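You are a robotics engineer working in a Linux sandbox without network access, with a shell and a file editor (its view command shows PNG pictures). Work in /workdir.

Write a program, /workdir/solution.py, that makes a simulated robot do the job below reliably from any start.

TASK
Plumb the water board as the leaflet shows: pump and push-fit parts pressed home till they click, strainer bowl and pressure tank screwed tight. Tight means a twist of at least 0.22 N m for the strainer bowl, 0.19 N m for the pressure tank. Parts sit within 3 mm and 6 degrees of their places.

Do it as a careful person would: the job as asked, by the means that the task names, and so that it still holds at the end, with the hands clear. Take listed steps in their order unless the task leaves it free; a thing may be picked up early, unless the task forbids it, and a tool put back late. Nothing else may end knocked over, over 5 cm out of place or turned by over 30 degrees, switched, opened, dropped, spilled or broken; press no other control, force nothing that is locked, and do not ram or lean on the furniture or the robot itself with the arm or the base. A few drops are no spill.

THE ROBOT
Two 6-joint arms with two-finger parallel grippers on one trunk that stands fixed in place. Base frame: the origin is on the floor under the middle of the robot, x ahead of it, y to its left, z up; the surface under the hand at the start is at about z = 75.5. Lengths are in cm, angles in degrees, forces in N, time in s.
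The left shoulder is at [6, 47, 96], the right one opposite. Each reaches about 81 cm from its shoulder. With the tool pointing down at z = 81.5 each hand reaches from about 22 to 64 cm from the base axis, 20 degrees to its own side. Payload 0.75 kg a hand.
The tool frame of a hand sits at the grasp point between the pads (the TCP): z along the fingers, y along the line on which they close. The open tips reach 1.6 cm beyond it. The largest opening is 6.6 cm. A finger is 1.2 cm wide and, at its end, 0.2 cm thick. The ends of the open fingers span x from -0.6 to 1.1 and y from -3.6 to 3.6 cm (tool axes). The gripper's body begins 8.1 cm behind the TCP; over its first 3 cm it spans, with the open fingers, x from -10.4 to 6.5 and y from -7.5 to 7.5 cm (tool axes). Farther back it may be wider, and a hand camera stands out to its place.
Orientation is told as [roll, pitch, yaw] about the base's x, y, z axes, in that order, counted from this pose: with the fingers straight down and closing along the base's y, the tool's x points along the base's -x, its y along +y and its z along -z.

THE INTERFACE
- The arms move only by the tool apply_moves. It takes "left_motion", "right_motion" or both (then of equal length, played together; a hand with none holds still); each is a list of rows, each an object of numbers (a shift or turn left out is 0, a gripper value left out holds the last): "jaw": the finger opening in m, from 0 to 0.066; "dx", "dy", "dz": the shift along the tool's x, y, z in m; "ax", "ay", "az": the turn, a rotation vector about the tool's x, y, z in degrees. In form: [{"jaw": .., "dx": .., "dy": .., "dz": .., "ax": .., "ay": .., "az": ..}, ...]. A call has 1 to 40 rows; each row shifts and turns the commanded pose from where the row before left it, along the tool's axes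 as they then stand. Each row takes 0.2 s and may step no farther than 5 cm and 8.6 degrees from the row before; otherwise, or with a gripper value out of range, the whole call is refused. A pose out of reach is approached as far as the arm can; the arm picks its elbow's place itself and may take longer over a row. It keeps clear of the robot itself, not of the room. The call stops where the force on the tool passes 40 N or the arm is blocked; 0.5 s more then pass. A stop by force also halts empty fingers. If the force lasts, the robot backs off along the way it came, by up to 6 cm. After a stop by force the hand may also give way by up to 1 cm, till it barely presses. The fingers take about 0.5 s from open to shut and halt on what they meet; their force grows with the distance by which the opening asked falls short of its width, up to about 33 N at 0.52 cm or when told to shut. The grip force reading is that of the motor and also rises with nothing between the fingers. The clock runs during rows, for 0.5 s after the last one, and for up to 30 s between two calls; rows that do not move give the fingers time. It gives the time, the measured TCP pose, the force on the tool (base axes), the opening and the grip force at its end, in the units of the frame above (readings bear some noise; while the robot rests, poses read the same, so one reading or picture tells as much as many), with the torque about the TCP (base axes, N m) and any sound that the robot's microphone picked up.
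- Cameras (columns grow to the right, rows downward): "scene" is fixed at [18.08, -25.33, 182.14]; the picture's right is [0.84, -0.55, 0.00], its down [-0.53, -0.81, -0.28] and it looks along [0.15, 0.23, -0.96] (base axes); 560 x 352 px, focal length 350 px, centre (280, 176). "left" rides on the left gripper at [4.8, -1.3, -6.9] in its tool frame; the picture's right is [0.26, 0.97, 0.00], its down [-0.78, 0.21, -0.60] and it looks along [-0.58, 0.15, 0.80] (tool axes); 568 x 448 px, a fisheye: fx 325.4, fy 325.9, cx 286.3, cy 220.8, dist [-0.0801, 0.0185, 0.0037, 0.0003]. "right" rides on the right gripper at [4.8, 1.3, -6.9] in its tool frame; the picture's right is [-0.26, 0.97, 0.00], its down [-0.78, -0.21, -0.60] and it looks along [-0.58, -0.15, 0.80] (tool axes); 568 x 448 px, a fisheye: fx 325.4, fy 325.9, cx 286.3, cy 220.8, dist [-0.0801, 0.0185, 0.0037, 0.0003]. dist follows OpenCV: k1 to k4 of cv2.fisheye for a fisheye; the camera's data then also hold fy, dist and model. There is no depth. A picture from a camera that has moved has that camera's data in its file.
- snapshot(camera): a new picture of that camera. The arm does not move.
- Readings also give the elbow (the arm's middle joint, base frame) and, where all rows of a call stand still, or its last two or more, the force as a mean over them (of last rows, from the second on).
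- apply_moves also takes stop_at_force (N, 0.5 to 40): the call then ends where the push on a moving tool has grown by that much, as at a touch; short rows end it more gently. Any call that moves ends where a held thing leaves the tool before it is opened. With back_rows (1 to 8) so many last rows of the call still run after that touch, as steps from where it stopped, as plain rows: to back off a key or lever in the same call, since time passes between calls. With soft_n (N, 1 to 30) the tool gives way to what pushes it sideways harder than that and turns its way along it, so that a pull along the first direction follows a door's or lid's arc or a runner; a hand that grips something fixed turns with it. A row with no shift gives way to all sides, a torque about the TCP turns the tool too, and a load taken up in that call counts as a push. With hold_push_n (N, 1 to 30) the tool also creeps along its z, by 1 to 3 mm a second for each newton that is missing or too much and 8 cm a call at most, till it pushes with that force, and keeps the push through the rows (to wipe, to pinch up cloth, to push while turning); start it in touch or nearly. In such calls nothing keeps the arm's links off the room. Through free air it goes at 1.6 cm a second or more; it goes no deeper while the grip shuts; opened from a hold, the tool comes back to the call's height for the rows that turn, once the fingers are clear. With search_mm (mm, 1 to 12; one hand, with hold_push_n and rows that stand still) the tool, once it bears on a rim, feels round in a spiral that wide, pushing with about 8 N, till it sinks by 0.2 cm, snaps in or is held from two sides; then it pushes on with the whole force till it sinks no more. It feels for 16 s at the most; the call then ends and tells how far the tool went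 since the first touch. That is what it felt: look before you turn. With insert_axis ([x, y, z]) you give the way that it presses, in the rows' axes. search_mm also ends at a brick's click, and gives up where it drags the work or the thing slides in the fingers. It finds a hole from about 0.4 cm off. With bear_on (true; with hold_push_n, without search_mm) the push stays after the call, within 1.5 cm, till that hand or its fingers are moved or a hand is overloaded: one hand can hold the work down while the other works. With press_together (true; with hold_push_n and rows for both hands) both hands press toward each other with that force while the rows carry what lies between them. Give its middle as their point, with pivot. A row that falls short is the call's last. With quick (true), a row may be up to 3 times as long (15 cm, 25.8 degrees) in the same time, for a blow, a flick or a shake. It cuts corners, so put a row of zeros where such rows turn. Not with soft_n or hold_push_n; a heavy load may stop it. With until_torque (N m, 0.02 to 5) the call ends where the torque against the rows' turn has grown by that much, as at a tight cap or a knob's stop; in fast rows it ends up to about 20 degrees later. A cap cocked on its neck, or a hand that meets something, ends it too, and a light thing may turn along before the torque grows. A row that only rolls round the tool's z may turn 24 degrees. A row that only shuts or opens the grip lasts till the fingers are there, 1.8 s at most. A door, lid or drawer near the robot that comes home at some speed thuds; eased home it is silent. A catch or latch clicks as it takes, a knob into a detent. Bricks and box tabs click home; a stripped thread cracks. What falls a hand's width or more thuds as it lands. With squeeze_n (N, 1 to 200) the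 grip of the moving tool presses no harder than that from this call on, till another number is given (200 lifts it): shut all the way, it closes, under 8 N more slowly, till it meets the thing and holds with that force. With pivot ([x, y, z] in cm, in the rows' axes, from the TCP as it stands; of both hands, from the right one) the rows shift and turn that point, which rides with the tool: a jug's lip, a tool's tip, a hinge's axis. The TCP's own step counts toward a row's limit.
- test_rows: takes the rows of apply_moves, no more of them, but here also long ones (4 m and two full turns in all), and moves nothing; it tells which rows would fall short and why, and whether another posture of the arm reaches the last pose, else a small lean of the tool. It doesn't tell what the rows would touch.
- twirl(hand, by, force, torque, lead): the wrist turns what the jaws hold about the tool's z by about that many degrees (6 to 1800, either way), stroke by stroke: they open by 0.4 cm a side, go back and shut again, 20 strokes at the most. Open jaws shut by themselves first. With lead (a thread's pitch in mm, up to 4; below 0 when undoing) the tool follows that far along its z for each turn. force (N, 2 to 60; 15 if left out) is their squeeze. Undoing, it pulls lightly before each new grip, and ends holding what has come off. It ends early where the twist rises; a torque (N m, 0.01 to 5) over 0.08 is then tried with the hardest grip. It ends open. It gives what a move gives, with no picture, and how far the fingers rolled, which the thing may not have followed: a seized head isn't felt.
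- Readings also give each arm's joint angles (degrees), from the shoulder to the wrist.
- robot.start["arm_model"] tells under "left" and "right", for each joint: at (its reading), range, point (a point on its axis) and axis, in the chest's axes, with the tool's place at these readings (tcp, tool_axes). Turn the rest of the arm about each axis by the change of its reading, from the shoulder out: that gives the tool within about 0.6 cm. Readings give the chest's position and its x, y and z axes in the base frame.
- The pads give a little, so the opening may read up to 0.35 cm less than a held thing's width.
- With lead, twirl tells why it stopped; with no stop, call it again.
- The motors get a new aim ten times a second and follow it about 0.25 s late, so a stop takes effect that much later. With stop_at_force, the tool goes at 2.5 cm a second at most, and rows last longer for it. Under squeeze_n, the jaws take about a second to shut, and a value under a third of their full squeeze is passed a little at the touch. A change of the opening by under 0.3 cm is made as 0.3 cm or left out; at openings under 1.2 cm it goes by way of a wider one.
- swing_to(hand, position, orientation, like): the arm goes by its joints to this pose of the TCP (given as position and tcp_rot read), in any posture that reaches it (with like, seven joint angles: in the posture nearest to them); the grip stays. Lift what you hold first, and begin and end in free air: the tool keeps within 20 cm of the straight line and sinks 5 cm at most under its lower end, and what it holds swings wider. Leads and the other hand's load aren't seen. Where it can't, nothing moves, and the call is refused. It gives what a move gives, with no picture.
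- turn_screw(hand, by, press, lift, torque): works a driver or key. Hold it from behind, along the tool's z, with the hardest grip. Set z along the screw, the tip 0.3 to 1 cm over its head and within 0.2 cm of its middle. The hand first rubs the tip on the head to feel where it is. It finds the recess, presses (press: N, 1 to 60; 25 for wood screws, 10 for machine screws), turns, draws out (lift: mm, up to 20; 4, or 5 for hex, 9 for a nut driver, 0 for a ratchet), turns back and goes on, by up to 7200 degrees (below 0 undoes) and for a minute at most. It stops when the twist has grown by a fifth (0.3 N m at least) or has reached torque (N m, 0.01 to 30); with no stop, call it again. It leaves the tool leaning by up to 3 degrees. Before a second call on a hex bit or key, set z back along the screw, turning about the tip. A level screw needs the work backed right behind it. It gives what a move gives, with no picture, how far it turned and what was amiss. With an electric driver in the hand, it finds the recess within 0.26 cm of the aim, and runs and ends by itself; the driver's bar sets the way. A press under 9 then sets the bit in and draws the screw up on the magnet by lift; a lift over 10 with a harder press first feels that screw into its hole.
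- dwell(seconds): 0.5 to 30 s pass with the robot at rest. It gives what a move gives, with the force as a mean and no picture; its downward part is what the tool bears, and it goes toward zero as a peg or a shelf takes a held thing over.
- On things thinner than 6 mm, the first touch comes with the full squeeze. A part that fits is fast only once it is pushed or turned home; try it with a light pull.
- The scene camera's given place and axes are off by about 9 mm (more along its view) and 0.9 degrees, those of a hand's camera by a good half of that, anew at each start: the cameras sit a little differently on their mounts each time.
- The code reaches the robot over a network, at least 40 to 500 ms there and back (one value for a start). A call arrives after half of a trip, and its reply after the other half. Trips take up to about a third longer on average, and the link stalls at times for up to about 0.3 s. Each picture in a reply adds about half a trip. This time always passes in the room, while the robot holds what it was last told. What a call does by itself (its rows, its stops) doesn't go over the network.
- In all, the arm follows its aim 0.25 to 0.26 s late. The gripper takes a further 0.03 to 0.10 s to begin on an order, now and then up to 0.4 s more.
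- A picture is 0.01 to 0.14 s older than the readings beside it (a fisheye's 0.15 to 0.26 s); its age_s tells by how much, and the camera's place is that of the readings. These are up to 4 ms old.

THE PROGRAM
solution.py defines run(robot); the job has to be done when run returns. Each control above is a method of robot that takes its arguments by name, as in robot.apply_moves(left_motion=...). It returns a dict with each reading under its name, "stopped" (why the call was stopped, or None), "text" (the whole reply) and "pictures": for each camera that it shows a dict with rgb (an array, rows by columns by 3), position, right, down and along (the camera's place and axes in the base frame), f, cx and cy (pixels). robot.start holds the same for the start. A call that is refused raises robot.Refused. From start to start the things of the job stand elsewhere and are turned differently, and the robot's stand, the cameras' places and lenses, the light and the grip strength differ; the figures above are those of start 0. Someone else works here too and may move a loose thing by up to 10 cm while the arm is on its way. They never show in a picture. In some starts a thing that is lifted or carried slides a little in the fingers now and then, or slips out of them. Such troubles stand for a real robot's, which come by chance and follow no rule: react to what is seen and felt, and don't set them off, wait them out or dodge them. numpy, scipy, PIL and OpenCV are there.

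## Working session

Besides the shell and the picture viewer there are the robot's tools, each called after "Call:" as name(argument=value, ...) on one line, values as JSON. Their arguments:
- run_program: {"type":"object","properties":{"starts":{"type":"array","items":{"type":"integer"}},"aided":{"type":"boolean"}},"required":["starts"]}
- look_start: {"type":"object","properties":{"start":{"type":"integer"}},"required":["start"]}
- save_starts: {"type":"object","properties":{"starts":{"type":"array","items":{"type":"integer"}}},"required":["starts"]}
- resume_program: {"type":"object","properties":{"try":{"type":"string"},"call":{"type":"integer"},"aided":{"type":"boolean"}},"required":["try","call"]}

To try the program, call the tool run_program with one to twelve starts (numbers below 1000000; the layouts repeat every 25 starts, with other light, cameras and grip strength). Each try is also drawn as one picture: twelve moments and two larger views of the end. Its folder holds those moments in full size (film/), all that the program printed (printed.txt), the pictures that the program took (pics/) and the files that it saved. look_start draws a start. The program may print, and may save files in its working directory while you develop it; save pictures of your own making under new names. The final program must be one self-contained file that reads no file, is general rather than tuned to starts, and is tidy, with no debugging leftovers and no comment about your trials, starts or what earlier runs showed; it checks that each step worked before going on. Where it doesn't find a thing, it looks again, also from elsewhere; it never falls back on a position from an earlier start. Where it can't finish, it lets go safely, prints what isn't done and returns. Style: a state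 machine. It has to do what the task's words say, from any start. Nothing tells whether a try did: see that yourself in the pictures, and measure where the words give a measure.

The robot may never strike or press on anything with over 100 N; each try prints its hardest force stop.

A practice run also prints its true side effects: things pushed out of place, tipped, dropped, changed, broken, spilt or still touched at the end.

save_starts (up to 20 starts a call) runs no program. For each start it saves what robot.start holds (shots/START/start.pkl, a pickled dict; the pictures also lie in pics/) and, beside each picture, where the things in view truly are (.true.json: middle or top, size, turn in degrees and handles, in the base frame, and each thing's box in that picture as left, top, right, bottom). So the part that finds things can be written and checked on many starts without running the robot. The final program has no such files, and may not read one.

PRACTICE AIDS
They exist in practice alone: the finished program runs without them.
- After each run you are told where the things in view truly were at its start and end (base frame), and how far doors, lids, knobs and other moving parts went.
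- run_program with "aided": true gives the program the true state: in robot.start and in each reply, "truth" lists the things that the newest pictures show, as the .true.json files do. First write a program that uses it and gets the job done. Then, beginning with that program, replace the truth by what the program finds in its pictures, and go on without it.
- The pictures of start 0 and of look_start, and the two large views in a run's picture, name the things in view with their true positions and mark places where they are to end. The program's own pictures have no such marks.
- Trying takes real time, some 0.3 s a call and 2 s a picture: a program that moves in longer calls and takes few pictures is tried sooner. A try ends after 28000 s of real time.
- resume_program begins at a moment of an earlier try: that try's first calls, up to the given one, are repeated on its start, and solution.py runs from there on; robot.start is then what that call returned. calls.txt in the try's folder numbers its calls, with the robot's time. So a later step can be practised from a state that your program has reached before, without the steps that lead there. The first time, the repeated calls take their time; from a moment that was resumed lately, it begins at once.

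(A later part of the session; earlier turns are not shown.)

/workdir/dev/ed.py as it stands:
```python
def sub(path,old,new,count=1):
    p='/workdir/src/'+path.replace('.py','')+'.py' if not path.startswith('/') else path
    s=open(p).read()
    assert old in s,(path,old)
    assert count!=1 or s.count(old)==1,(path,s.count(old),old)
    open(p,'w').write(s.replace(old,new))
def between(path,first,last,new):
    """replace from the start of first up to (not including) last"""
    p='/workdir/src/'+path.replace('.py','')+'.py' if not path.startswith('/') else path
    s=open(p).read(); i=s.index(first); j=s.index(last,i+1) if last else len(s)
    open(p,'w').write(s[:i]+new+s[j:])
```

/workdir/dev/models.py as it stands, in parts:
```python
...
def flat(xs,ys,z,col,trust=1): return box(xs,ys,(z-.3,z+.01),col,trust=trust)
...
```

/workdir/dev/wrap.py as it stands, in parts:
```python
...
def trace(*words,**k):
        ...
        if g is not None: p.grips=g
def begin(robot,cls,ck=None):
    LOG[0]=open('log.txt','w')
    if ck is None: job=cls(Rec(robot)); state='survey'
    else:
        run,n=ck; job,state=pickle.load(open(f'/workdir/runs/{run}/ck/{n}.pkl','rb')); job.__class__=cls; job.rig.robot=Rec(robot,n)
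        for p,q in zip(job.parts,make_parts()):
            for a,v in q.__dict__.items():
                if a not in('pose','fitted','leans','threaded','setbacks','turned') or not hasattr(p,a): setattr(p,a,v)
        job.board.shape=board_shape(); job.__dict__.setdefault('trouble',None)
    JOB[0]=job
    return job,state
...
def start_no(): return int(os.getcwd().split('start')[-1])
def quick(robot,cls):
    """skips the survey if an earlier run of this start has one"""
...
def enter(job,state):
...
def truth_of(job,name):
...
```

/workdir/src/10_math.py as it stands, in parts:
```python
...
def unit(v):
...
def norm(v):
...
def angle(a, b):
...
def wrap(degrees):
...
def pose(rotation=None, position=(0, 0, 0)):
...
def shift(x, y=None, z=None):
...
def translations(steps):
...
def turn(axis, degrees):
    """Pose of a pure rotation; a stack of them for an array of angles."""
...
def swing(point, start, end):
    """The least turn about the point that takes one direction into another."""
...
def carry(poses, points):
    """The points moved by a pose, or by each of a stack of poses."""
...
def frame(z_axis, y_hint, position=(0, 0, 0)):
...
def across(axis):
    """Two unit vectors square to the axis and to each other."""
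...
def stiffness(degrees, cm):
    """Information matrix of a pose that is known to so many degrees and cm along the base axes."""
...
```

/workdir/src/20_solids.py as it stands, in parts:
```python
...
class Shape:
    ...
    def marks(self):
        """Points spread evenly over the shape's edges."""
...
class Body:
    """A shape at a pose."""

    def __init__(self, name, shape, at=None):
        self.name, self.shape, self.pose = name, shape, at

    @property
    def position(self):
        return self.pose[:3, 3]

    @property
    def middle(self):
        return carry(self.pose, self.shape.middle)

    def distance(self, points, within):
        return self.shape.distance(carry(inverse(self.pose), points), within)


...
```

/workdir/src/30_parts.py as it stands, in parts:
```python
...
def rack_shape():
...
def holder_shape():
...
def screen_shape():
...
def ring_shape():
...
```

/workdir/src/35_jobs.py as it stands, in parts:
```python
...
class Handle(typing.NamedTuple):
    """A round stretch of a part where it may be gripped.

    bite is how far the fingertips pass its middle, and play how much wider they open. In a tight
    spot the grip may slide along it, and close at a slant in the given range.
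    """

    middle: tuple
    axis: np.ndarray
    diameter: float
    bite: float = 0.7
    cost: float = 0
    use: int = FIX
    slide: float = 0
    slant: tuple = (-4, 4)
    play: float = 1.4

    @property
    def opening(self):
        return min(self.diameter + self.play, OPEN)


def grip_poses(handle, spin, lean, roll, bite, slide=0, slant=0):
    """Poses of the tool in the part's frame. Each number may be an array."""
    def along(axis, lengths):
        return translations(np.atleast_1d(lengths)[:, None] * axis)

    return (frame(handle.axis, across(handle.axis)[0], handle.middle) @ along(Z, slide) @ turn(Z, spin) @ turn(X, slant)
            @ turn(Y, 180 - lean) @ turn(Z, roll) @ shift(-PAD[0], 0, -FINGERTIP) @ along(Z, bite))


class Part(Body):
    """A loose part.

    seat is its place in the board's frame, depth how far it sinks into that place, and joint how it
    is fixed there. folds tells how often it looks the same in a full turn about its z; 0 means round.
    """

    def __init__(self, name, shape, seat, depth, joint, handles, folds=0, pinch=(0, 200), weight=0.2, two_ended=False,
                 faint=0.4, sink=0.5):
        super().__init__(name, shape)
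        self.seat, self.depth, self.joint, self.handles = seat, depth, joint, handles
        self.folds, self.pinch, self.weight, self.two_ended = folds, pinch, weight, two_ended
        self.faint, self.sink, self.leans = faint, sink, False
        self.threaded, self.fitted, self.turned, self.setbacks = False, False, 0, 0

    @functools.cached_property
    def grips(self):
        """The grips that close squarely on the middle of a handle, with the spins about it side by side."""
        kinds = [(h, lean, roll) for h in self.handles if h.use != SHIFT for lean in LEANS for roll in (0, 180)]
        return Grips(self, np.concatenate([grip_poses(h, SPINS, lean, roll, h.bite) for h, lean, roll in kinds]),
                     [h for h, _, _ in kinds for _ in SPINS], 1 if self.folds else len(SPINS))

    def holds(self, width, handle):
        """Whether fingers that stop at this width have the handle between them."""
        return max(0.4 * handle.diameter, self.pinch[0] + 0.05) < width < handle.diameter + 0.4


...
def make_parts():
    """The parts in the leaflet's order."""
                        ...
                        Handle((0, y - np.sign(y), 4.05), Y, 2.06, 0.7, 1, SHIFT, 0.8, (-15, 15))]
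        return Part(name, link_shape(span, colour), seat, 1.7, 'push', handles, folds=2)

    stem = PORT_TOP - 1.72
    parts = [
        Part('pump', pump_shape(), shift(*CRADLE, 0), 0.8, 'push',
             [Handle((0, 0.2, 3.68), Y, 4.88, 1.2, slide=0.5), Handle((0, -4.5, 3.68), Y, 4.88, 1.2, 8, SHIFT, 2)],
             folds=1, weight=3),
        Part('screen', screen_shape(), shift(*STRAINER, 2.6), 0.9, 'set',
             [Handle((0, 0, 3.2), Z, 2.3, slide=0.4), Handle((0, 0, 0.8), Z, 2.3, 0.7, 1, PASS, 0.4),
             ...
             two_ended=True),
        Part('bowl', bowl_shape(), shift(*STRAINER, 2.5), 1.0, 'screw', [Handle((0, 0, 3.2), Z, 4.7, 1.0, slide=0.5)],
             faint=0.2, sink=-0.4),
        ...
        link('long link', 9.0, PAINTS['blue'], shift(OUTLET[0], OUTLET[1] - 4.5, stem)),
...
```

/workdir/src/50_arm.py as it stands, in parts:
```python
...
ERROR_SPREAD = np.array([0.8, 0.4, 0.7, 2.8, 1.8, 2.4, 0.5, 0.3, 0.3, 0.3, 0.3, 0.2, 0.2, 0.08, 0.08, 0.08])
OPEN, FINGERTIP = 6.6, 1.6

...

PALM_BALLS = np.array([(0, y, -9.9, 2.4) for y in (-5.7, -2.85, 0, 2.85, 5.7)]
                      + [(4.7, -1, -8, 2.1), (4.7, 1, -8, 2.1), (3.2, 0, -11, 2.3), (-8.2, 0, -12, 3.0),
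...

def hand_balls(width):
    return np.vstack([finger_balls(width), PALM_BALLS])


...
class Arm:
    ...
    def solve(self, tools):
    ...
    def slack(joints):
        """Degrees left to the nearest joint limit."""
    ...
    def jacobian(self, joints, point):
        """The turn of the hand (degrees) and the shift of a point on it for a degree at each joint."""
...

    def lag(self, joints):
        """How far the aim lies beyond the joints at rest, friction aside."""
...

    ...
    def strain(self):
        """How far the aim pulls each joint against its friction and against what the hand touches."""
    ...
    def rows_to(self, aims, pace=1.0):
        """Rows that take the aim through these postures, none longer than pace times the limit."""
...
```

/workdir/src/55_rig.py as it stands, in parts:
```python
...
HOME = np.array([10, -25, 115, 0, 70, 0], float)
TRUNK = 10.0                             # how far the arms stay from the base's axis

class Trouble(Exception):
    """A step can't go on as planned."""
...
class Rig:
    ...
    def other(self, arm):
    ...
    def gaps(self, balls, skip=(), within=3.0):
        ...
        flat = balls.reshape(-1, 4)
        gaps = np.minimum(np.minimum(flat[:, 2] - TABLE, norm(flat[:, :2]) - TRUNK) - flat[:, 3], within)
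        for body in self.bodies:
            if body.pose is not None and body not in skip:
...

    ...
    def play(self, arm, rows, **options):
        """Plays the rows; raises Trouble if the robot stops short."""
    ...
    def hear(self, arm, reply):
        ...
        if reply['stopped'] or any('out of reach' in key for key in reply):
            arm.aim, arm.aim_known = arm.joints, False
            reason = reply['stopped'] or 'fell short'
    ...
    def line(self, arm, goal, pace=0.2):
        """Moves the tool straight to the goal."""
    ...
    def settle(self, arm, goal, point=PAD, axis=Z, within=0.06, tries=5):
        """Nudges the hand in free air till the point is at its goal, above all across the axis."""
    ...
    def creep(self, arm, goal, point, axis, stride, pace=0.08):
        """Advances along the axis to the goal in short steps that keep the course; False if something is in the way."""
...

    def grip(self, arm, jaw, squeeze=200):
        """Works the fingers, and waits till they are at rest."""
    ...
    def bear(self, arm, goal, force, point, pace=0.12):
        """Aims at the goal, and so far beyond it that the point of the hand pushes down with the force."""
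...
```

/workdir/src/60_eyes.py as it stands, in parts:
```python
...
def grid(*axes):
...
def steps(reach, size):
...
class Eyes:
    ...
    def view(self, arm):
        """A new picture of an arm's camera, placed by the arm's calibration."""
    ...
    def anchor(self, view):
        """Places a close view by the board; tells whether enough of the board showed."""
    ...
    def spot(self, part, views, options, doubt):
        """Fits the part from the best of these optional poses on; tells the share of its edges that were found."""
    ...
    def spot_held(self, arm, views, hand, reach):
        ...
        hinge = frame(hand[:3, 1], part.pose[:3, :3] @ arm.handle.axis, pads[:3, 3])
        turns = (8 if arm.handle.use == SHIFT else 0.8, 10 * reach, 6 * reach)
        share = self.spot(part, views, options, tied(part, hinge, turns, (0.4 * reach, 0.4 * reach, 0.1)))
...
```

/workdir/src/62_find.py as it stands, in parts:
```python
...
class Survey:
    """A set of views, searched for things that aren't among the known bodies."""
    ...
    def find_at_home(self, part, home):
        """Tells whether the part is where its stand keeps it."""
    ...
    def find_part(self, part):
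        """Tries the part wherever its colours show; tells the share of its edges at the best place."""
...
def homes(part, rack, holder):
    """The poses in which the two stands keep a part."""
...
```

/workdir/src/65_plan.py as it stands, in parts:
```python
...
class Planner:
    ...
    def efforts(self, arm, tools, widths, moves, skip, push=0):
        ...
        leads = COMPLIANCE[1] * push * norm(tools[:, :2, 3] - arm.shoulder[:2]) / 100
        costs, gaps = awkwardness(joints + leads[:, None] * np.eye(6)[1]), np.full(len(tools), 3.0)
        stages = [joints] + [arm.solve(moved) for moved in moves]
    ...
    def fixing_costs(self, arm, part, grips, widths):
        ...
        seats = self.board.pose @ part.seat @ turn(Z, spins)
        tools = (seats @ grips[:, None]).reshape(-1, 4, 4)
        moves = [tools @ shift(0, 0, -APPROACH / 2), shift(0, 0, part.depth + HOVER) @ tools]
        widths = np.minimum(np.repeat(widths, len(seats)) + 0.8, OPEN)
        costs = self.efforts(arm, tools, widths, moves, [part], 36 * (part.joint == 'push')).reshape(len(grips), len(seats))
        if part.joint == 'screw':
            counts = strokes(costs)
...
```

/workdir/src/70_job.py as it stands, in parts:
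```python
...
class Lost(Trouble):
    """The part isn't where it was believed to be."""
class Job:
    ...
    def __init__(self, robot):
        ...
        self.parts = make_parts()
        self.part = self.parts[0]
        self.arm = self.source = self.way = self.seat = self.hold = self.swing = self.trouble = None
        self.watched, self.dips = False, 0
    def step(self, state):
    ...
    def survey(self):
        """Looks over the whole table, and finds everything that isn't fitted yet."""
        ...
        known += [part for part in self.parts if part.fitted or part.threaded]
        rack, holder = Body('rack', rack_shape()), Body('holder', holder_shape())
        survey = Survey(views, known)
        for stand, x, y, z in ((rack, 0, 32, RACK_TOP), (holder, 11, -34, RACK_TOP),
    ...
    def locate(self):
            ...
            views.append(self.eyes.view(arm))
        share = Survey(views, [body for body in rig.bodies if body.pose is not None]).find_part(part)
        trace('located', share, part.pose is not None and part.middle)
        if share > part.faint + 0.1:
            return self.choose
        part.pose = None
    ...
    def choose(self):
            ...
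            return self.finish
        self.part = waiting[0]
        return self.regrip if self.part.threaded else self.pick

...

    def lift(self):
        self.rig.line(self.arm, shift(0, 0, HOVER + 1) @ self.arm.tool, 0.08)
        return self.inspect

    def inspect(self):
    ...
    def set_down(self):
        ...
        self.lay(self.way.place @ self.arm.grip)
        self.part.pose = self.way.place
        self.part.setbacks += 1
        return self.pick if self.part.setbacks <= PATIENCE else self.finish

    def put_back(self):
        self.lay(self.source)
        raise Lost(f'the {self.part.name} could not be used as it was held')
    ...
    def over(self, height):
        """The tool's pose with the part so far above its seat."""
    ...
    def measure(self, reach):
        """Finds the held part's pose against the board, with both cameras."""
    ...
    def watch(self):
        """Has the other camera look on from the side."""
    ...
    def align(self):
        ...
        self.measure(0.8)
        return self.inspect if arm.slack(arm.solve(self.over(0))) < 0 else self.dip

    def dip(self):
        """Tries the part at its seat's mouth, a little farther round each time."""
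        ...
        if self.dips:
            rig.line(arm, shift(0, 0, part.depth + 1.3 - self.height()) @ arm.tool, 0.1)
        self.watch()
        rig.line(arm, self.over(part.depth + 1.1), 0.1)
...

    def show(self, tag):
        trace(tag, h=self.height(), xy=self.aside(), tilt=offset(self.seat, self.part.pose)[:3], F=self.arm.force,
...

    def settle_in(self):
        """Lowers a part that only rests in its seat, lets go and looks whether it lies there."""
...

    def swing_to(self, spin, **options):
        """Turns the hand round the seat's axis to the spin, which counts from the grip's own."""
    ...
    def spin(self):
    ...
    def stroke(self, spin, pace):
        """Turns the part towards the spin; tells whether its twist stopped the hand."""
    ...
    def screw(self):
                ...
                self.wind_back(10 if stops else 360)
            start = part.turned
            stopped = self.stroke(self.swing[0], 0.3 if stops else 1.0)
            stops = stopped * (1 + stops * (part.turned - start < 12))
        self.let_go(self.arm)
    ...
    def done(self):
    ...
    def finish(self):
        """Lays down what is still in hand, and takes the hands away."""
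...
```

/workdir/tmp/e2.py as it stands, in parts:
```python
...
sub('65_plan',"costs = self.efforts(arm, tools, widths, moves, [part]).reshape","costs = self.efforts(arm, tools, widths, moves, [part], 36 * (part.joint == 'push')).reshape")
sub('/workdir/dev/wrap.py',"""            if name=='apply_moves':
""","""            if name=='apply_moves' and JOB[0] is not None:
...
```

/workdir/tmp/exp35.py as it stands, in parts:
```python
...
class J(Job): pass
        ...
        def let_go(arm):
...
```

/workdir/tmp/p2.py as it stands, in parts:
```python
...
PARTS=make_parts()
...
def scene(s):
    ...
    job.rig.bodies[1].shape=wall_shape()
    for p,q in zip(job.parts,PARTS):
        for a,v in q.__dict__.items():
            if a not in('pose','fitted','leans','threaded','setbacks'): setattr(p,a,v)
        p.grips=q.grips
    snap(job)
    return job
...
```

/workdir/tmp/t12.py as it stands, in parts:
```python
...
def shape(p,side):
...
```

```bash
cd /workdir && cp -r src tmp/src_bak_037 && cat > tmp/e1.py <<'EOF'
import sys; sys.path.insert(0,'dev')
from ed import *
# A
sub('55_rig',"arm.aim, arm.aim_known = arm.joints, False","arm.aim, arm.aim_known = arm.joints + arm.lag(arm.joints), False")
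# B
sub('55_rig',"TRUNK = 10.0                             # how far the arms stay from the base's axis",
 "TRUNK = np.array([15.0, 82.0])           # the upper front edge of the robot's body: x and z")
sub('55_rig',"""        gaps = np.minimum(np.minimum(flat[:, 2] - TABLE, norm(flat[:, :2]) - TRUNK) - flat[:, 3], within)
""","""        trunk = norm(np.maximum(flat[:, [0, 2]] - TRUNK, 0)) - 2.5
        gaps = np.minimum(np.minimum(flat[:, 2] - TABLE, trunk) - flat[:, 3], within)
""")
between('50_arm',"PALM_BALLS =","def hand_balls","""PALM_BALLS = np.array([(x, y, z, 1.1) for x in (-1.7, 1.7) for y in (-6.7, 6.7) for z in (-9, -10.6)]
                      + [(0, y, -9.9, 2.4) for y in (-5.7, -2.85, 0, 2.85, 5.7)]
                      + [(4.7, -1, -8, 2.1), (4.7, 1, -8, 2.1), (3.2, 0, -11, 2.3), (-8.2, -0.9, -12, 2.9), (-8.2, 0.9, -12, 2.9),
                         (-4.2, 0, -13, 2.7), (0, 0, -13.5, 3.4), (0, 0, -17, 3.3), (0, 0, -20, 3.8)])


""")
# C
sub('50_arm',"""    def lag(self, joints):""","""    def arc(self, point):
        \"\"\"How a point of the hand moves as the shoulder sinks by a degree.\"\"\"
        return self.jacobian(self.joints, point)[3:, 1]

    def lag(self, joints):""")
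sub('55_rig',"""    def grip(self, arm, jaw, squeeze=200):""","""    def sink(self, arm, point, by):
        \"\"\"Lowers a point of the hand by so much, or till it touches, with the shoulder alone: the other joints move in jerks.\"\"\"
        level, aim = carry(arm.tool, point)[2] - by, arm.aim - arm.strain
        aim[1] += PLAY[1]
        while arm.strain[1] < PLAY[1] + 0.6 and (at := carry(arm.tool, point))[2] > level:
            aim = aim + SHOULDER * min((level - at[2]) / arm.arc(at)[2] + 0.05, 0.3)
            self.play(arm, arm.rows_to([aim], 0.08) + [{}])
            trace('sink', left=carry(arm.tool, point)[2] - level, strain=arm.strain)

    def grip(self, arm, jaw, squeeze=200):""")
sub('50_arm',"OPEN, FINGERTIP = 6.6, 1.6","SHOULDER = np.eye(6)[1]\nOPEN, FINGERTIP = 6.6, 1.6")
sub('65_plan',"leads[:, None] * np.eye(6)[1]","leads[:, None] * SHOULDER")
between('70_job',"    def dip(self):","    def show(self, tag):",'''    def draw_out(self):
        """Pulls the part clear of its seat. A steady pull doesn't wedge it as a straight move would."""
        for force in (3, 5, 8, 12, 16):
            if self.height() < self.part.depth + 0.1:
                self.rig.bear(self.arm, self.arm.tool, -force, self.foot)
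                self.show(f'drawn {force}')

    def hover(self, height):
        """Holds the part still so far over its seat, and measures where it truly is."""
        self.watch()
        self.rig.line(self.arm, self.over(height), 0.1)
        self.rig.settle(self.arm, self.over(height), self.foot, within=0.2, tries=2)
        self.measure(0.4)

    def dip(self):
        """Tries the part at its seat's mouth; after some tries a little farther round each time."""
        arm, part, rig = self.arm, self.part, self.rig
        self.draw_out()
        if self.dips == DIPS:
            raise Trouble(f'the {part.name} does not go in')
        self.hover(part.depth + 1.1)
        count, self.dips = max(self.dips - 2, 0), self.dips + 1
        aside = shift(0.09 * np.sqrt(count) * turn(Z, 137.5 * count + 90 * part.setbacks)[:3, 0])
        mouth, arc = aside @ self.over(part.depth), unit(arm.arc(part.position))
        rig.line(arm, shift(-0.55 * arc) @ mouth, 0.08)
        rig.settle(arm, shift(-0.4 * arc) @ mouth, self.foot, arc)
        self.show(f'over {self.dips}')
        rig.heard = ''
        rig.sink(arm, self.foot, self.height() - part.depth + 0.2)
        self.show('touch')
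        for force in (3, 6):
            if self.height() > part.depth - part.sink - 0.2:
                rig.bear(arm, aside @ self.over(self.height() - 0.1), force, self.foot)
        self.show('dipped')
        if self.height() > part.depth - part.sink or norm(self.aside()) > 0.5:
            return self.dip
        if part.folds:
            self.measure(0.5)
            self.show('seen')
            if carry(part.pose, part.sole)[:, 2].max() > self.seat[2, 3] + part.depth - 0.1:
                return self.dip
        return {'push': self.press, 'set': self.settle_in, 'screw': self.start_thread}[part.joint]

''')
sub('35_jobs',"""    def holds(self, width, handle):""","""    @property
    def sole(self):
        \"\"\"Points round the part's lower end.\"\"\"
        return self.shape.marks[self.shape.marks[:, 2] < 0.1]

    def holds(self, width, handle):""")
sub('70_job',"""        rig.line(arm, shift(0, 0, part.depth + 1.3 - self.height()) @ arm.tool, 0.1)
        self.swing_to(0)""","""        self.draw_out()
        rig.line(arm, shift(0, 0, part.depth + 1.3 - self.height()) @ arm.tool, 0.1)
        self.swing_to(0)""")
sub('70_job',"""    def lift(self):
        self.rig.line(""","""    def lift(self):
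        if self.seat is not None and norm(self.aside()) < 1.5:
            self.draw_out()
        self.rig.line(""")
sub('70_job',"""        self.part = waiting[0]
""","""        self.part, self.seat = waiting[0], self.seat if waiting[0].threaded else None
""")
# D
sub('35_jobs',"""    spot the grip may slide along it, and close at a slant in the given range.
""","""    spot the grip may slide along it, and close at a slant in the given range. With a radius it is
    the wall of a ring round the axis.
""")
sub('35_jobs',"""    play: float = 1.4
""","""    play: float = 1.4
    radius: float = 0
""")
between('35_jobs',"    return (frame(handle.axis","class Part","""    return (frame(handle.axis, across(handle.axis)[0], handle.middle) @ along(Z, slide) @ turn(Z, spin) @ shift(handle.radius * Y)
            @ turn(X, slant) @ turn(Y, 180 - lean) @ turn(Z, roll) @ shift(-PAD[0], 0, -FINGERTIP) @ along(Z, bite))


""")
between('35_jobs',"        Part('screen'","        Part('bowl'","""        Part('ring', ring_shape(), shift(*STRAINER, 2.22), 1.55, 'drop',
             [Handle((0, 0, 0.2), Z, 0.4, bite, cost, radius=2.32) for bite, cost in ((0.45, 0), (0.14, 6))],
             pinch=(0, 12), two_ended=True),
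        Part('screen', screen_shape(), shift(*STRAINER, 2.6), 0.9, 'set',
             [Handle((0, 0, 3.2), Z, 2.3, slide=0.4), Handle((0, 0, 0.8), Z, 2.3, 0.7, 1, PASS, 0.4),
              Handle((0, 0, 2), Z, 4.0, 0.7, 2, SHIFT, 0, ENDWISE)], pinch=(0, 8), two_ended=True),
""")
sub('60_eyes',"turns = (8 if arm.handle.use == SHIFT else 0.8,","turns = (8 if arm.handle.use == SHIFT or arm.handle.radius else 0.8,")
sub('65_plan',"""        tools = (seats @ grips[:, None]).reshape(-1, 4, 4)
        moves = [tools @ shift(0, 0, -APPROACH / 2), shift(0, 0, part.depth + HOVER) @ tools]""",
"""        tools = (seats @ grips[:, None]).reshape(-1, 4, 4)
        above = shift(0, 0, part.depth + HOVER) @ tools
        if part.joint == 'drop':
            tools = shift(0, 0, part.depth + 0.3) @ tools
        moves = [tools @ shift(0, 0, -APPROACH / 2), above]""")
sub('70_job',"""        return self.inspect if arm.slack(arm.solve(self.over(0))) < 0 else self.dip
""","""        if arm.slack(arm.solve(self.over(0))) < 0:
            return self.inspect
        return self.drop if self.part.joint == 'drop' else self.dip
""")
between('70_job',"    def settle_in(self):","    def swing_to(",'''    def drop(self):
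        """Centres a ring just over its neck, where the fingers can't follow, and lets it fall."""
        for height in (1.2, 0.6):
            self.hover(self.part.depth + height)
        self.rig.settle(self.arm, self.over(self.part.depth + 0.05), self.foot, tries=7)
        self.show('in')
        return self.release

    def settle_in(self):
        """Lowers a part that only rests in its seat."""
        self.rig.creep(self.arm, self.over(0.1), self.foot, -Z, 0.4)
        self.show('in')
        return self.release

    def release(self):
        """Lets go, and looks whether the part lies in its seat."""
        arm, part = self.arm, self.part
        self.let_go(arm)
        views = [self.eyes.view(each) for each in (arm, self.rig.other(arm))]
        views = [view for view in views if self.eyes.anchor(view) or view.arm is arm]
        part.pose = self.seat
        tilts = [np.eye(4), *(turn(axis, 15) for axis in turn(Z, np.arange(0, 360, 45))[:, :3, 0])]
        places = translations(grid(steps(0.6, 0.2), steps(0.6, 0.2), np.arange(-0.3, 1.6, 0.3))) @ self.seat
        share = self.eyes.spot(part, views, np.concatenate([places @ tilt for tilt in tilts]), stiffness(8, 0.6))
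        self.show('rests')
        if share < part.faint:
            raise Lost(f'the {part.name} does not lie in its seat')
        if norm(self.aside()) < 0.35 and self.height() < 0.45 and angle(part.pose[:3, 2], Z) < 8:
            return self.done
        part.leans = True
        return self.again

''')
sub('70_job',"""        self.part.pose = self.way.place
        self.part.setbacks += 1
        return self.pick if""","""        self.part.pose = self.way.place
        return self.again

    def again(self):
        self.part.setbacks += 1
        return self.pick if""")
# E
sub('70_job',"""        rack, holder = Body('rack', rack_shape()), Body('holder', holder_shape())
""","""        rack, holder = self.stands
""")
sub('70_job',"""        self.part = self.parts[0]
""","""        self.stands = Body('rack', rack_shape()), Body('holder', holder_shape())
        self.part = self.parts[0]
""")
sub('70_job',"""        share = Survey(views, [body for body in rig.bodies if body.pose is not None]).find_part(part)
        trace('located', share, part.pose is not None and part.middle)
        if share > part.faint + 0.1:
""","""        survey = Survey(views, [body for body in rig.bodies if body.pose is not None])
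        if any(survey.find_at_home(part, home) for home in homes(part, *self.stands)) or survey.find_part(part) > part.faint + 0.1:
            trace('located', part.middle)
""")
# G
sub('70_job',"""            start = part.turned
            stopped = self.stroke(self.swing[0], 0.3 if stops else 1.0)
""","""            start = part.turned
            stopped = self.stroke(self.swing[0], 0.3 if stops else 0.5 if start + self.spin() - self.swing[0] > THREAD else 1.0)
""")
# dev wrappers
sub('/workdir/dev/wrap.py',"""        for p,q in zip(job.parts,make_parts()):
            for a,v in q.__dict__.items():
                if a not in('pose','fitted','leans','threaded','setbacks','turned') or not hasattr(p,a): setattr(p,a,v)
""","""        refresh(job,make_parts())
""")
sub('/workdir/dev/wrap.py',"def begin(","""def refresh(job,parts):
    old={p.name:p for p in job.parts}; job.parts=[old[q.name] for q in parts]
    for p,q in zip(job.parts,parts):
        for a,v in q.__dict__.items():
            if a not in('pose','fitted','leans','threaded','setbacks','turned') or not hasattr(p,a): setattr(p,a,v)
    job.stands=tuple(b for b in job.rig.bodies if b.name in('rack','holder'))
def begin(""")
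sub('/workdir/tmp/p2.py',"""    for p,q in zip(job.parts,PARTS):
        for a,v in q.__dict__.items():
            if a not in('pose','fitted','leans','threaded','setbacks'): setattr(p,a,v)
        p.grips=q.grips
""","""    for q in PARTS: q.grips
    refresh(job,PARTS)
""")
EOF
python3 tmp/e1.py && grep -n "self.trusts" src/20_solids.py; cat > dev/exp.py <<'EOF'
from wrap import *
import wrap as W
class J(Job): pass
def drive(job,state,until):
    while state and state!=until:
        W.enter(job,state); state=job.step(state)
        if state==job.finish: return False
    return True
def only(job,name):
    p=[p for p in job.parts if p.name==name][0]; job.parts.remove(p); job.parts.insert(0,p); job.part=p; job.seat=None
    ok=drive(job,job.pick,job.done)
    if ok: job.done()
    else: job.finish()
    trace('END',name,ok,truth_of(job,name)); return ok
def run(robot):
    S.PATIENCE=3; s=start_no()
    job,state=quick(robot,J)
    if s in (14,22,12,17): only(job,'pump')
    only(job,'ring') and only(job,'screen') and s in (12,13,15,16) and only(job,'bowl')
EOF
cat solution.py; python3 tmp/p2.py '[0,12,14]'
```

```text
99:        self.trusts = np.array([s.trust for s in ordered], float)
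142:        for column, values in zip(result, (depth, self.colours[solid, cap], self.trusts[solid])):
import sys; sys.path.insert(0,'/workdir/dev')
from exp import run
0 [43. -0.] t13 tank:rF d5.6 4/30 g0.87 lay24@[-10. -21.]t90 | stop:lP d1.2 4/1 g0.45 pass17/10
12 [43.  0.] t14 short l:r*P d1.2 8/18 g0.31 pass14/28 | stop:lP d1.2 5/10 g0.33 pass18/10
14 [48.  4.] t13 short link FAIL | tank:r*F d5.6 11/28 g0.10 lay23@[-14. -51.]t90 | stop:l*P d1.2 11/33 g0.08 pass18/20
```

Call:
run_program(starts=[12,13,14,15,16,17,19,22], aided=true)

```text
start 12: the program ran to its end; ended at 713 s after 342 calls; force stops 2, the hardest at 57 N; side effects: none; picture: runs/038_start12/film.png
truly, at the start (base frame, cm): sealing ring middle [42.8, 34.2, 77.2], turned -86.0 degrees; strainer screen middle [54.2, 50.9, 76.0], turned -127.0 degrees; water pump middle [31.1, -33.1, 77.2], turned -88.0 degrees; strainer bowl middle [35.5, 37.2, 78.6], turned -86.0 degrees; long link pipe middle [43.5, -32.5, 77.0], turned -90.0 degrees; short link pipe middle [60.0, -12.1, 75.0], turned 167.0 degrees; pressure tank middle [56.0, -27.7, 79.0], turned -153.0 degrees; pressure gauge middle [29.8, 8.4, 76.4], turned 127.0 degrees; blanking stop middle [56.9, 20.6, 74.9], turned 111.0 degrees; riser pipe middle [51.1, 29.1, 77.5], turned -86.0 degrees; riser pipe middle [50.4, 39.4, 77.5], turned -86.0 degrees; riser pipe middle [50.8, 34.3, 77.5], turned -86.0 degrees; blue-handled stop valve middle [58.1, 34.8, 79.0], turned -86.0 degrees; red-handled stop valve middle [58.5, 29.6, 79.0], turned -86.0 degrees; green-handled stop valve middle [57.8, 39.9, 79.0], turned -86.0 degrees; parts board middle [47.3, 34.0, 75.9], turned -86.0 degrees
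truly, at the end (base frame, cm): sealing ring middle [36.0, 16.0, 78.0], turned 32.0 degrees; strainer screen middle [36.1, 16.0, 80.2], turned -177.0 degrees; water pump middle [38.5, -3.3, 78.7], turned -90.0 degrees; strainer bowl middle [36.0, 16.0, 80.6], turned -170.0 degrees; long link pipe middle [43.5, -32.5, 77.0], turned -90.0 degrees; short link pipe middle [60.0, -12.1, 75.0], turned 167.0 degrees; pressure tank middle [56.0, -27.7, 79.0], turned -153.0 degrees; pressure gauge middle [29.8, 8.4, 76.4], turned 127.0 degrees; blanking stop middle [56.9, 20.6, 74.9], turned 111.0 degrees; riser pipe middle [51.1, 29.1, 77.5], turned -86.0 degrees; riser pipe middle [50.4, 39.4, 77.5], turned -86.0 degrees; riser pipe middle [50.8, 34.3, 77.5], turned -86.0 degrees; blue-handled stop valve middle [58.1, 34.8, 79.0], turned -86.0 degrees; red-handled stop valve middle [58.5, 29.6, 79.0], turned -86.0 degrees; green-handled stop valve middle [57.8, 39.9, 79.0], turned -86.0 degrees; parts board middle [47.3, 34.0, 75.9], turned -86.0 degrees

start 13: the program ran to its end; ended at 272 s after 136 calls; force stops 0; side effects: none; picture: runs/038_start13/film.png
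truly, at the start (base frame, cm): sealing ring middle [43.0, 38.0, 77.2], turned -90.0 degrees; strainer screen middle [31.1, 16.7, 76.0], turned -34.0 degrees; water pump middle [33.8, -27.4, 77.2], turned 125.0 degrees; strainer bowl middle [36.0, 41.5, 78.6], turned -90.0 degrees; long link pipe middle [52.0, -33.5, 77.0], turned -77.0 degrees; short link pipe middle [62.7, -11.2, 76.6], turned 19.0 degrees; pressure tank middle [71.6, -32.7, 76.8], turned 7.0 degrees; pressure gauge middle [42.2, 52.3, 76.4], turned 134.0 degrees; blanking stop middle [71.1, 37.3, 74.9], turned 67.0 degrees; riser pipe middle [51.0, 32.3, 77.5], turned -90.0 degrees; riser pipe middle [51.0, 42.7, 77.5], turned -90.0 degrees; riser pipe middle [51.0, 37.5, 77.5], turned -90.0 degrees; blue-handled stop valve middle [58.3, 37.5, 79.0], turned -90.0 degrees; red-handled stop valve middle [58.3, 32.3, 79.0], turned -90.0 degrees; green-handled stop valve middle [58.3, 42.7, 79.0], turned -90.0 degrees; parts board middle [47.5, 37.5, 75.9], turned -90.0 degrees
truly, at the end (base frame, cm): sealing ring middle [41.1, 21.0, 78.0], turned -109.0 degrees; strainer screen middle [41.0, 21.0, 80.2], turned -50.0 degrees; water pump middle [33.8, -27.4, 77.2], turned 125.0 degrees; strainer bowl middle [41.0, 21.0, 80.6], turned 174.0 degrees; long link pipe middle [52.0, -33.5, 77.0], turned -77.0 degrees; short link pipe middle [62.7, -11.2, 76.6], turned 19.0 degrees; pressure tank middle [71.6, -32.7, 76.8], turned 7.0 degrees; pressure gauge middle [42.2, 52.3, 76.4], turned 134.0 degrees; blanking stop middle [71.1, 37.3, 74.9], turned 67.0 degrees; riser pipe middle [51.0, 32.3, 77.5], turned -90.0 degrees; riser pipe middle [51.0, 42.7, 77.5], turned -90.0 degrees; riser pipe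 middle [51.0, 37.5, 77.5], turned -90.0 degrees; blue-handled stop valve middle [58.3, 37.5, 79.0], turned -90.0 degrees; red-handled stop valve middle [58.3, 32.3, 79.0], turned -90.0 degrees; green-handled stop valve middle [58.4, 42.7, 79.0], turned -90.0 degrees; parts board middle [47.5, 37.5, 75.9], turned -90.0 degrees

start 14: the program ran to its end; ended at 201 s after 155 calls; force stops 3, the hardest at 40 N; side effects: none; picture: runs/038_start14/film.png
truly, at the start (base frame, cm): sealing ring middle [41.9, 36.3, 77.2], turned -88.0 degrees; strainer screen middle [31.5, 17.8, 76.0], turned -6.0 degrees; water pump middle [35.2, -34.1, 77.2], turned 146.0 degrees; strainer bowl middle [34.7, 39.5, 78.6], turned -88.0 degrees; long link pipe middle [52.9, -30.8, 77.0], turned -83.0 degrees; short link pipe middle [68.1, 10.4, 75.0], turned 171.0 degrees; pressure tank middle [72.4, -32.9, 76.8], turned -7.0 degrees; pressure gauge middle [31.6, 26.0, 76.4], turned -55.0 degrees; blanking stop middle [71.5, 31.5, 74.9], turned -119.0 degrees; riser pipe middle [50.1, 30.9, 77.5], turned -88.0 degrees; riser pipe middle [49.7, 41.2, 77.5], turned -88.0 degrees; riser pipe middle [49.9, 36.1, 77.5], turned -88.0 degrees; blue-handled stop valve middle [57.2, 36.3, 79.0], turned -88.0 degrees; red-handled stop valve middle [57.4, 31.1, 79.0], turned -88.0 degrees; green-handled stop valve middle [57.0, 41.5, 79.0], turned -88.0 degrees; parts board middle [46.4, 35.9, 75.9], turned -88.0 degrees
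truly, at the end (base frame, cm): sealing ring middle [41.0, 21.0, 78.0], turned -143.0 degrees; strainer screen middle [40.9, 21.0, 80.2], turned 4.0 degrees; water pump middle [32.9, 8.1, 78.3], turned 163.0 degrees; strainer bowl middle [34.7, 39.5, 78.6], turned -88.0 degrees; long link pipe middle [52.9, -30.8, 77.0], turned -83.0 degrees; short link pipe middle [68.1, 10.4, 75.0], turned 171.0 degrees; pressure tank middle [72.4, -32.9, 76.8], turned -7.0 degrees; pressure gauge middle [31.6, 26.0, 76.4], turned -55.0 degrees; blanking stop middle [71.5, 31.5, 74.9], turned -119.0 degrees; riser pipe middle [50.1, 30.9, 77.5], turned -88.0 degrees; riser pipe middle [49.7, 41.2, 77.5], turned -88.0 degrees; riser pipe middle [49.9, 36.1, 77.5], turned -88.0 degrees; blue-handled stop valve middle [57.2, 36.3, 79.0], turned -88.0 degrees; red-handled stop valve middle [57.4, 31.1, 79.0], turned -88.0 degrees; green-handled stop valve middle [57.0, 41.5, 79.0], turned -88.0 degrees; parts board middle [46.4, 35.9, 75.9], turned -88.0 degrees

start 15: the program ran to its end; ended at 583 s after 247 calls; force stops 2, the hardest at 51 N; side effects: none; picture: runs/038_start15/film.png
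truly, at the start (base frame, cm): sealing ring middle [43.6, 33.2, 77.2], turned -88.0 degrees; strainer screen middle [30.3, -13.9, 76.0], turned -129.0 degrees; water pump middle [35.6, -36.1, 77.2], turned -83.0 degrees; strainer bowl middle [36.5, 36.5, 78.6], turned -88.0 degrees; long link pipe middle [50.4, -39.1, 77.0], turned -72.0 degrees; short link pipe middle [66.6, -18.8, 75.0], turned -115.0 degrees; pressure tank middle [71.1, -38.6, 76.8], turned -7.0 degrees; pressure gauge middle [65.7, 15.4, 76.4], turned -69.0 degrees; blanking stop middle [76.0, 42.0, 74.9], turned 165.0 degrees; riser pipe middle [51.8, 27.7, 77.5], turned -88.0 degrees; riser pipe middle [51.5, 38.1, 77.5], turned -88.0 degrees; riser pipe middle [51.6, 32.9, 77.5], turned -88.0 degrees; blue-handled stop valve middle [59.0, 33.1, 79.0], turned -88.0 degrees; red-handled stop valve middle [59.1, 27.9, 79.0], turned -88.0 degrees; green-handled stop valve middle [58.8, 38.3, 79.0], turned -88.0 degrees; parts board middle [48.1, 32.8, 75.9], turned -88.0 degrees
truly, at the end (base frame, cm): sealing ring middle [40.9, 16.0, 78.0], turned -122.0 degrees; strainer screen middle [40.9, 16.1, 80.2], turned -29.0 degrees; water pump middle [35.6, -36.1, 77.2], turned -83.0 degrees; strainer bowl middle [41.0, 16.0, 80.6], turned 145.0 degrees; long link pipe middle [50.4, -39.1, 77.0], turned -72.0 degrees; short link pipe middle [66.6, -18.8, 75.0], turned -115.0 degrees; pressure tank middle [71.1, -38.6, 76.8], turned -7.0 degrees; pressure gauge middle [65.7, 15.4, 76.4], turned -69.0 degrees; blanking stop middle [76.0, 42.0, 74.9], turned 165.0 degrees; riser pipe middle [51.8, 27.7, 77.5], turned -88.0 degrees; riser pipe middle [51.5, 38.1, 77.5], turned -88.0 degrees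; riser pipe middle [51.6, 32.9, 77.5], turned -88.0 degrees; blue-handled stop valve middle [59.0, 33.1, 79.0], turned -88.0 degrees; red-handled stop valve middle [59.1, 27.9, 79.0], turned -88.0 degrees; green-handled stop valve middle [58.8, 38.3, 79.0], turned -88.0 degrees; parts board middle [48.1, 32.8, 75.9], turned -88.0 degrees

start 16: the program ran to its end; ended at 238 s after 135 calls; force stops 0; side effects: none; picture: runs/038_start16/film.png
truly, at the start (base frame, cm): sealing ring middle [49.1, 37.8, 77.2], turned -93.0 degrees; strainer screen middle [32.8, 37.6, 76.0], turned 178.0 degrees; water pump middle [38.7, -31.5, 77.2], turned -83.0 degrees; strainer bowl middle [42.3, 41.6, 78.6], turned -93.0 degrees; long link pipe middle [67.7, -12.4, 75.0], turned 93.0 degrees; short link pipe middle [59.7, -31.6, 77.0], turned -84.0 degrees; pressure tank middle [71.7, -40.1, 76.8], turned -29.0 degrees; pressure gauge middle [31.9, 12.1, 76.4], turned -28.0 degrees; blanking stop middle [37.1, 24.0, 74.9], turned 11.0 degrees; riser pipe middle [56.8, 31.6, 77.5], turned -93.0 degrees; riser pipe middle [57.3, 42.0, 77.5], turned -93.0 degrees; riser pipe middle [57.1, 36.8, 77.5], turned -93.0 degrees; blue-handled stop valve middle [64.4, 36.5, 79.0], turned -93.0 degrees; red-handled stop valve middle [64.1, 31.3, 79.0], turned -93.0 degrees; green-handled stop valve middle [64.7, 41.7, 79.0], turned -93.0 degrees; parts board middle [53.6, 37.0, 75.9], turned -93.0 degrees
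truly, at the end (base frame, cm): sealing ring middle [41.0, 15.9, 78.0], turned -146.0 degrees; strainer screen middle [40.9, 16.0, 80.2], turned 155.0 degrees; water pump middle [38.7, -31.5, 77.2], turned -83.0 degrees; strainer bowl middle [41.0, 16.0, 80.6], turned 68.0 degrees; long link pipe middle [67.7, -12.4, 75.0], turned 93.0 degrees; short link pipe middle [59.7, -31.6, 77.0], turned -84.0 degrees; pressure tank middle [71.7, -40.1, 76.8], turned -29.0 degrees; pressure gauge middle [31.9, 12.1, 76.4], turned -28.0 degrees; blanking stop middle [37.1, 24.0, 74.9], turned 11.0 degrees; riser pipe middle [56.8, 31.6, 77.5], turned -93.0 degrees; riser pipe middle [57.3, 42.0, 77.5], turned -93.0 degrees; riser pipe middle [57.1, 36.8, 77.5], turned -93.0 degrees; blue-handled stop valve middle [64.4, 36.5, 79.0], turned -93.0 degrees; red-handled stop valve middle [64.1, 31.3, 79.0], turned -93.0 degrees; green-handled stop valve middle [64.7, 41.7, 79.0], turned -93.0 degrees; parts board middle [53.6, 37.0, 75.9], turned -93.0 degrees

start 17: the program ran to its end; ended at 328 s after 210 calls; force stops 2, the hardest at 40 N; side effects: none; picture: runs/038_start17/film.png
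truly, at the start (base frame, cm): sealing ring middle [45.2, 32.5, 77.2], turned -92.0 degrees; strainer screen middle [69.0, 12.7, 76.0], turned 162.0 degrees; water pump middle [40.7, -36.7, 77.2], turned -94.0 degrees; strainer bowl middle [38.3, 36.2, 78.6], turned -92.0 degrees; long link pipe middle [40.1, -21.6, 75.0], turned -31.0 degrees; short link pipe middle [70.8, -16.0, 75.0], turned 9.0 degrees; pressure tank middle [77.6, -34.3, 76.8], turned 15.0 degrees; pressure gauge middle [51.1, 45.3, 76.4], turned 164.0 degrees; blanking stop middle [36.8, 14.1, 74.9], turned -69.0 degrees; riser pipe middle [53.0, 26.5, 77.5], turned -92.0 degrees; riser pipe middle [53.3, 36.9, 77.5], turned -92.0 degrees; riser pipe middle [53.2, 31.7, 77.5], turned -92.0 degrees; blue-handled stop valve middle [60.5, 31.5, 79.0], turned -92.0 degrees; red-handled stop valve middle [60.4, 26.3, 79.0], turned -92.0 degrees; green-handled stop valve middle [60.7, 36.7, 79.0], turned -92.0 degrees; parts board middle [49.7, 31.8, 75.9], turned -92.0 degrees
truly, at the end (base frame, cm): sealing ring middle [46.0, 16.0, 78.0], turned -134.0 degrees; strainer screen middle [46.0, 16.0, 80.2], turned -87.0 degrees; water pump middle [48.5, -3.3, 78.7], turned -90.0 degrees; strainer bowl middle [38.3, 36.2, 78.6], turned -92.0 degrees; long link pipe middle [40.1, -21.6, 75.0], turned -31.0 degrees; short link pipe middle [70.8, -16.0, 75.0], turned 9.0 degrees; pressure tank middle [77.6, -34.3, 76.8], turned 15.0 degrees; pressure gauge middle [51.1, 45.3, 76.4], turned 164.0 degrees; blanking stop middle [34.2, 14.4, 74.9], turned -178.0 degrees; riser pipe middle [53.0, 26.5, 77.5], turned -92.0 degrees; riser pipe middle [53.3, 36.9, 77.5], turned -92.0 degrees; riser pipe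 middle [53.2, 31.7, 77.5], turned -92.0 degrees; blue-handled stop valve middle [60.5, 31.5, 79.0], turned -92.0 degrees; red-handled stop valve middle [60.4, 26.3, 79.0], turned -92.0 degrees; green-handled stop valve middle [60.7, 36.7, 79.0], turned -92.0 degrees; parts board middle [49.7, 31.8, 75.9], turned -92.0 degrees

start 19: the program ran to its end; ended at 141 s after 97 calls; force stops 0; side effects: none; picture: runs/038_start19/film.png
truly, at the start (base frame, cm): sealing ring middle [44.4, 37.1, 77.2], turned -91.0 degrees; strainer screen middle [57.9, 54.6, 76.0], turned 132.0 degrees; water pump middle [42.4, -31.8, 77.2], turned 95.0 degrees; strainer bowl middle [37.5, 40.7, 78.6], turned -91.0 degrees; long link pipe middle [54.4, -30.2, 77.0], turned -88.0 degrees; short link pipe middle [58.2, -15.8, 76.6], turned 117.0 degrees; pressure tank middle [74.7, -31.9, 77.1], turned -60.0 degrees; pressure gauge middle [29.3, 12.9, 76.4], turned -43.0 degrees; blanking stop middle [29.2, 29.4, 74.9], turned -43.0 degrees; riser pipe middle [52.2, 31.2, 77.5], turned -91.0 degrees; riser pipe middle [52.5, 41.6, 77.5], turned -91.0 degrees; riser pipe middle [52.4, 36.4, 77.5], turned -91.0 degrees; blue-handled stop valve middle [59.7, 36.2, 79.0], turned -91.0 degrees; red-handled stop valve middle [59.6, 31.0, 79.0], turned -91.0 degrees; green-handled stop valve middle [59.8, 41.4, 79.0], turned -91.0 degrees; parts board middle [48.9, 36.5, 75.9], turned -91.0 degrees
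truly, at the end (base frame, cm): sealing ring middle [41.0, 21.0, 78.0], turned 61.0 degrees; strainer screen middle [40.9, 21.0, 80.2], turned 95.0 degrees; water pump middle [42.4, -31.8, 77.2], turned 95.0 degrees; strainer bowl middle [37.5, 40.7, 78.6], turned -91.0 degrees; long link pipe middle [54.4, -30.2, 77.0], turned -88.0 degrees; short link pipe middle [58.2, -15.8, 76.6], turned 117.0 degrees; pressure tank middle [74.7, -31.9, 77.1], turned -60.0 degrees; pressure gauge middle [29.3, 12.9, 76.4], turned -43.0 degrees; blanking stop middle [29.2, 29.4, 74.9], turned -43.0 degrees; riser pipe middle [52.2, 31.2, 77.5], turned -91.0 degrees; riser pipe middle [52.5, 41.6, 77.5], turned -91.0 degrees; riser pipe middle [52.4, 36.4, 77.5], turned -91.0 degrees; blue-handled stop valve middle [59.7, 36.2, 79.0], turned -91.0 degrees; red-handled stop valve middle [59.6, 31.0, 79.0], turned -91.0 degrees; green-handled stop valve middle [59.8, 41.4, 79.0], turned -91.0 degrees; parts board middle [48.9, 36.5, 75.9], turned -91.0 degrees

start 22: the program ran to its end; ended at 241 s after 166 calls; force stops 4, the hardest at 40 N; side effects: none; picture: runs/038_start22/film.png
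truly, at the start (base frame, cm): sealing ring middle [43.0, 38.0, 77.2], turned -90.0 degrees; strainer screen middle [64.3, 21.9, 76.0], turned -146.0 degrees; water pump middle [35.4, -31.7, 77.2], turned 174.0 degrees; strainer bowl middle [36.0, 41.5, 78.6], turned -90.0 degrees; long link pipe middle [35.9, -17.1, 75.0], turned -28.0 degrees; short link pipe middle [64.9, -15.1, 75.0], turned 26.0 degrees; pressure tank middle [67.2, -29.8, 76.8], turned -5.0 degrees; pressure gauge middle [39.1, 54.2, 76.4], turned -74.0 degrees; blanking stop middle [62.8, 16.1, 74.9], turned -39.0 degrees; riser pipe middle [51.0, 32.3, 77.5], turned -90.0 degrees; riser pipe middle [51.0, 42.7, 77.5], turned -90.0 degrees; riser pipe middle [51.0, 37.5, 77.5], turned -90.0 degrees; blue-handled stop valve middle [58.3, 37.5, 79.0], turned -90.0 degrees; red-handled stop valve middle [58.3, 32.3, 79.0], turned -90.0 degrees; green-handled stop valve middle [58.3, 42.7, 79.0], turned -90.0 degrees; parts board middle [47.5, 37.5, 75.9], turned -90.0 degrees
truly, at the end (base frame, cm): sealing ring middle [41.1, 21.1, 78.0], turned -119.0 degrees; strainer screen middle [40.9, 21.0, 80.2], turned 113.0 degrees; water pump middle [39.6, 6.5, 79.5], turned -103.0 degrees; strainer bowl middle [36.0, 41.5, 78.6], turned -90.0 degrees; long link pipe middle [35.9, -17.1, 75.0], turned -28.0 degrees; short link pipe middle [64.9, -15.1, 75.0], turned 26.0 degrees; pressure tank middle [67.2, -29.8, 76.8], turned -5.0 degrees; pressure gauge middle [39.1, 54.2, 76.4], turned -74.0 degrees; blanking stop middle [62.8, 16.1, 74.9], turned -39.0 degrees; riser pipe middle [51.0, 32.3, 77.5], turned -90.0 degrees; riser pipe middle [51.0, 42.7, 77.5], turned -90.0 degrees; riser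 pipe middle [51.0, 37.5, 77.5], turned -90.0 degrees; blue-handled stop valve middle [58.3, 37.5, 79.0], turned -90.0 degrees; red-handled stop valve middle [58.4, 32.3, 79.0], turned -90.0 degrees; green-handled stop valve middle [58.3, 42.7, 79.0], turned -90.0 degrees; parts board middle [47.5, 37.5, 75.9], turned -90.0 degrees
```

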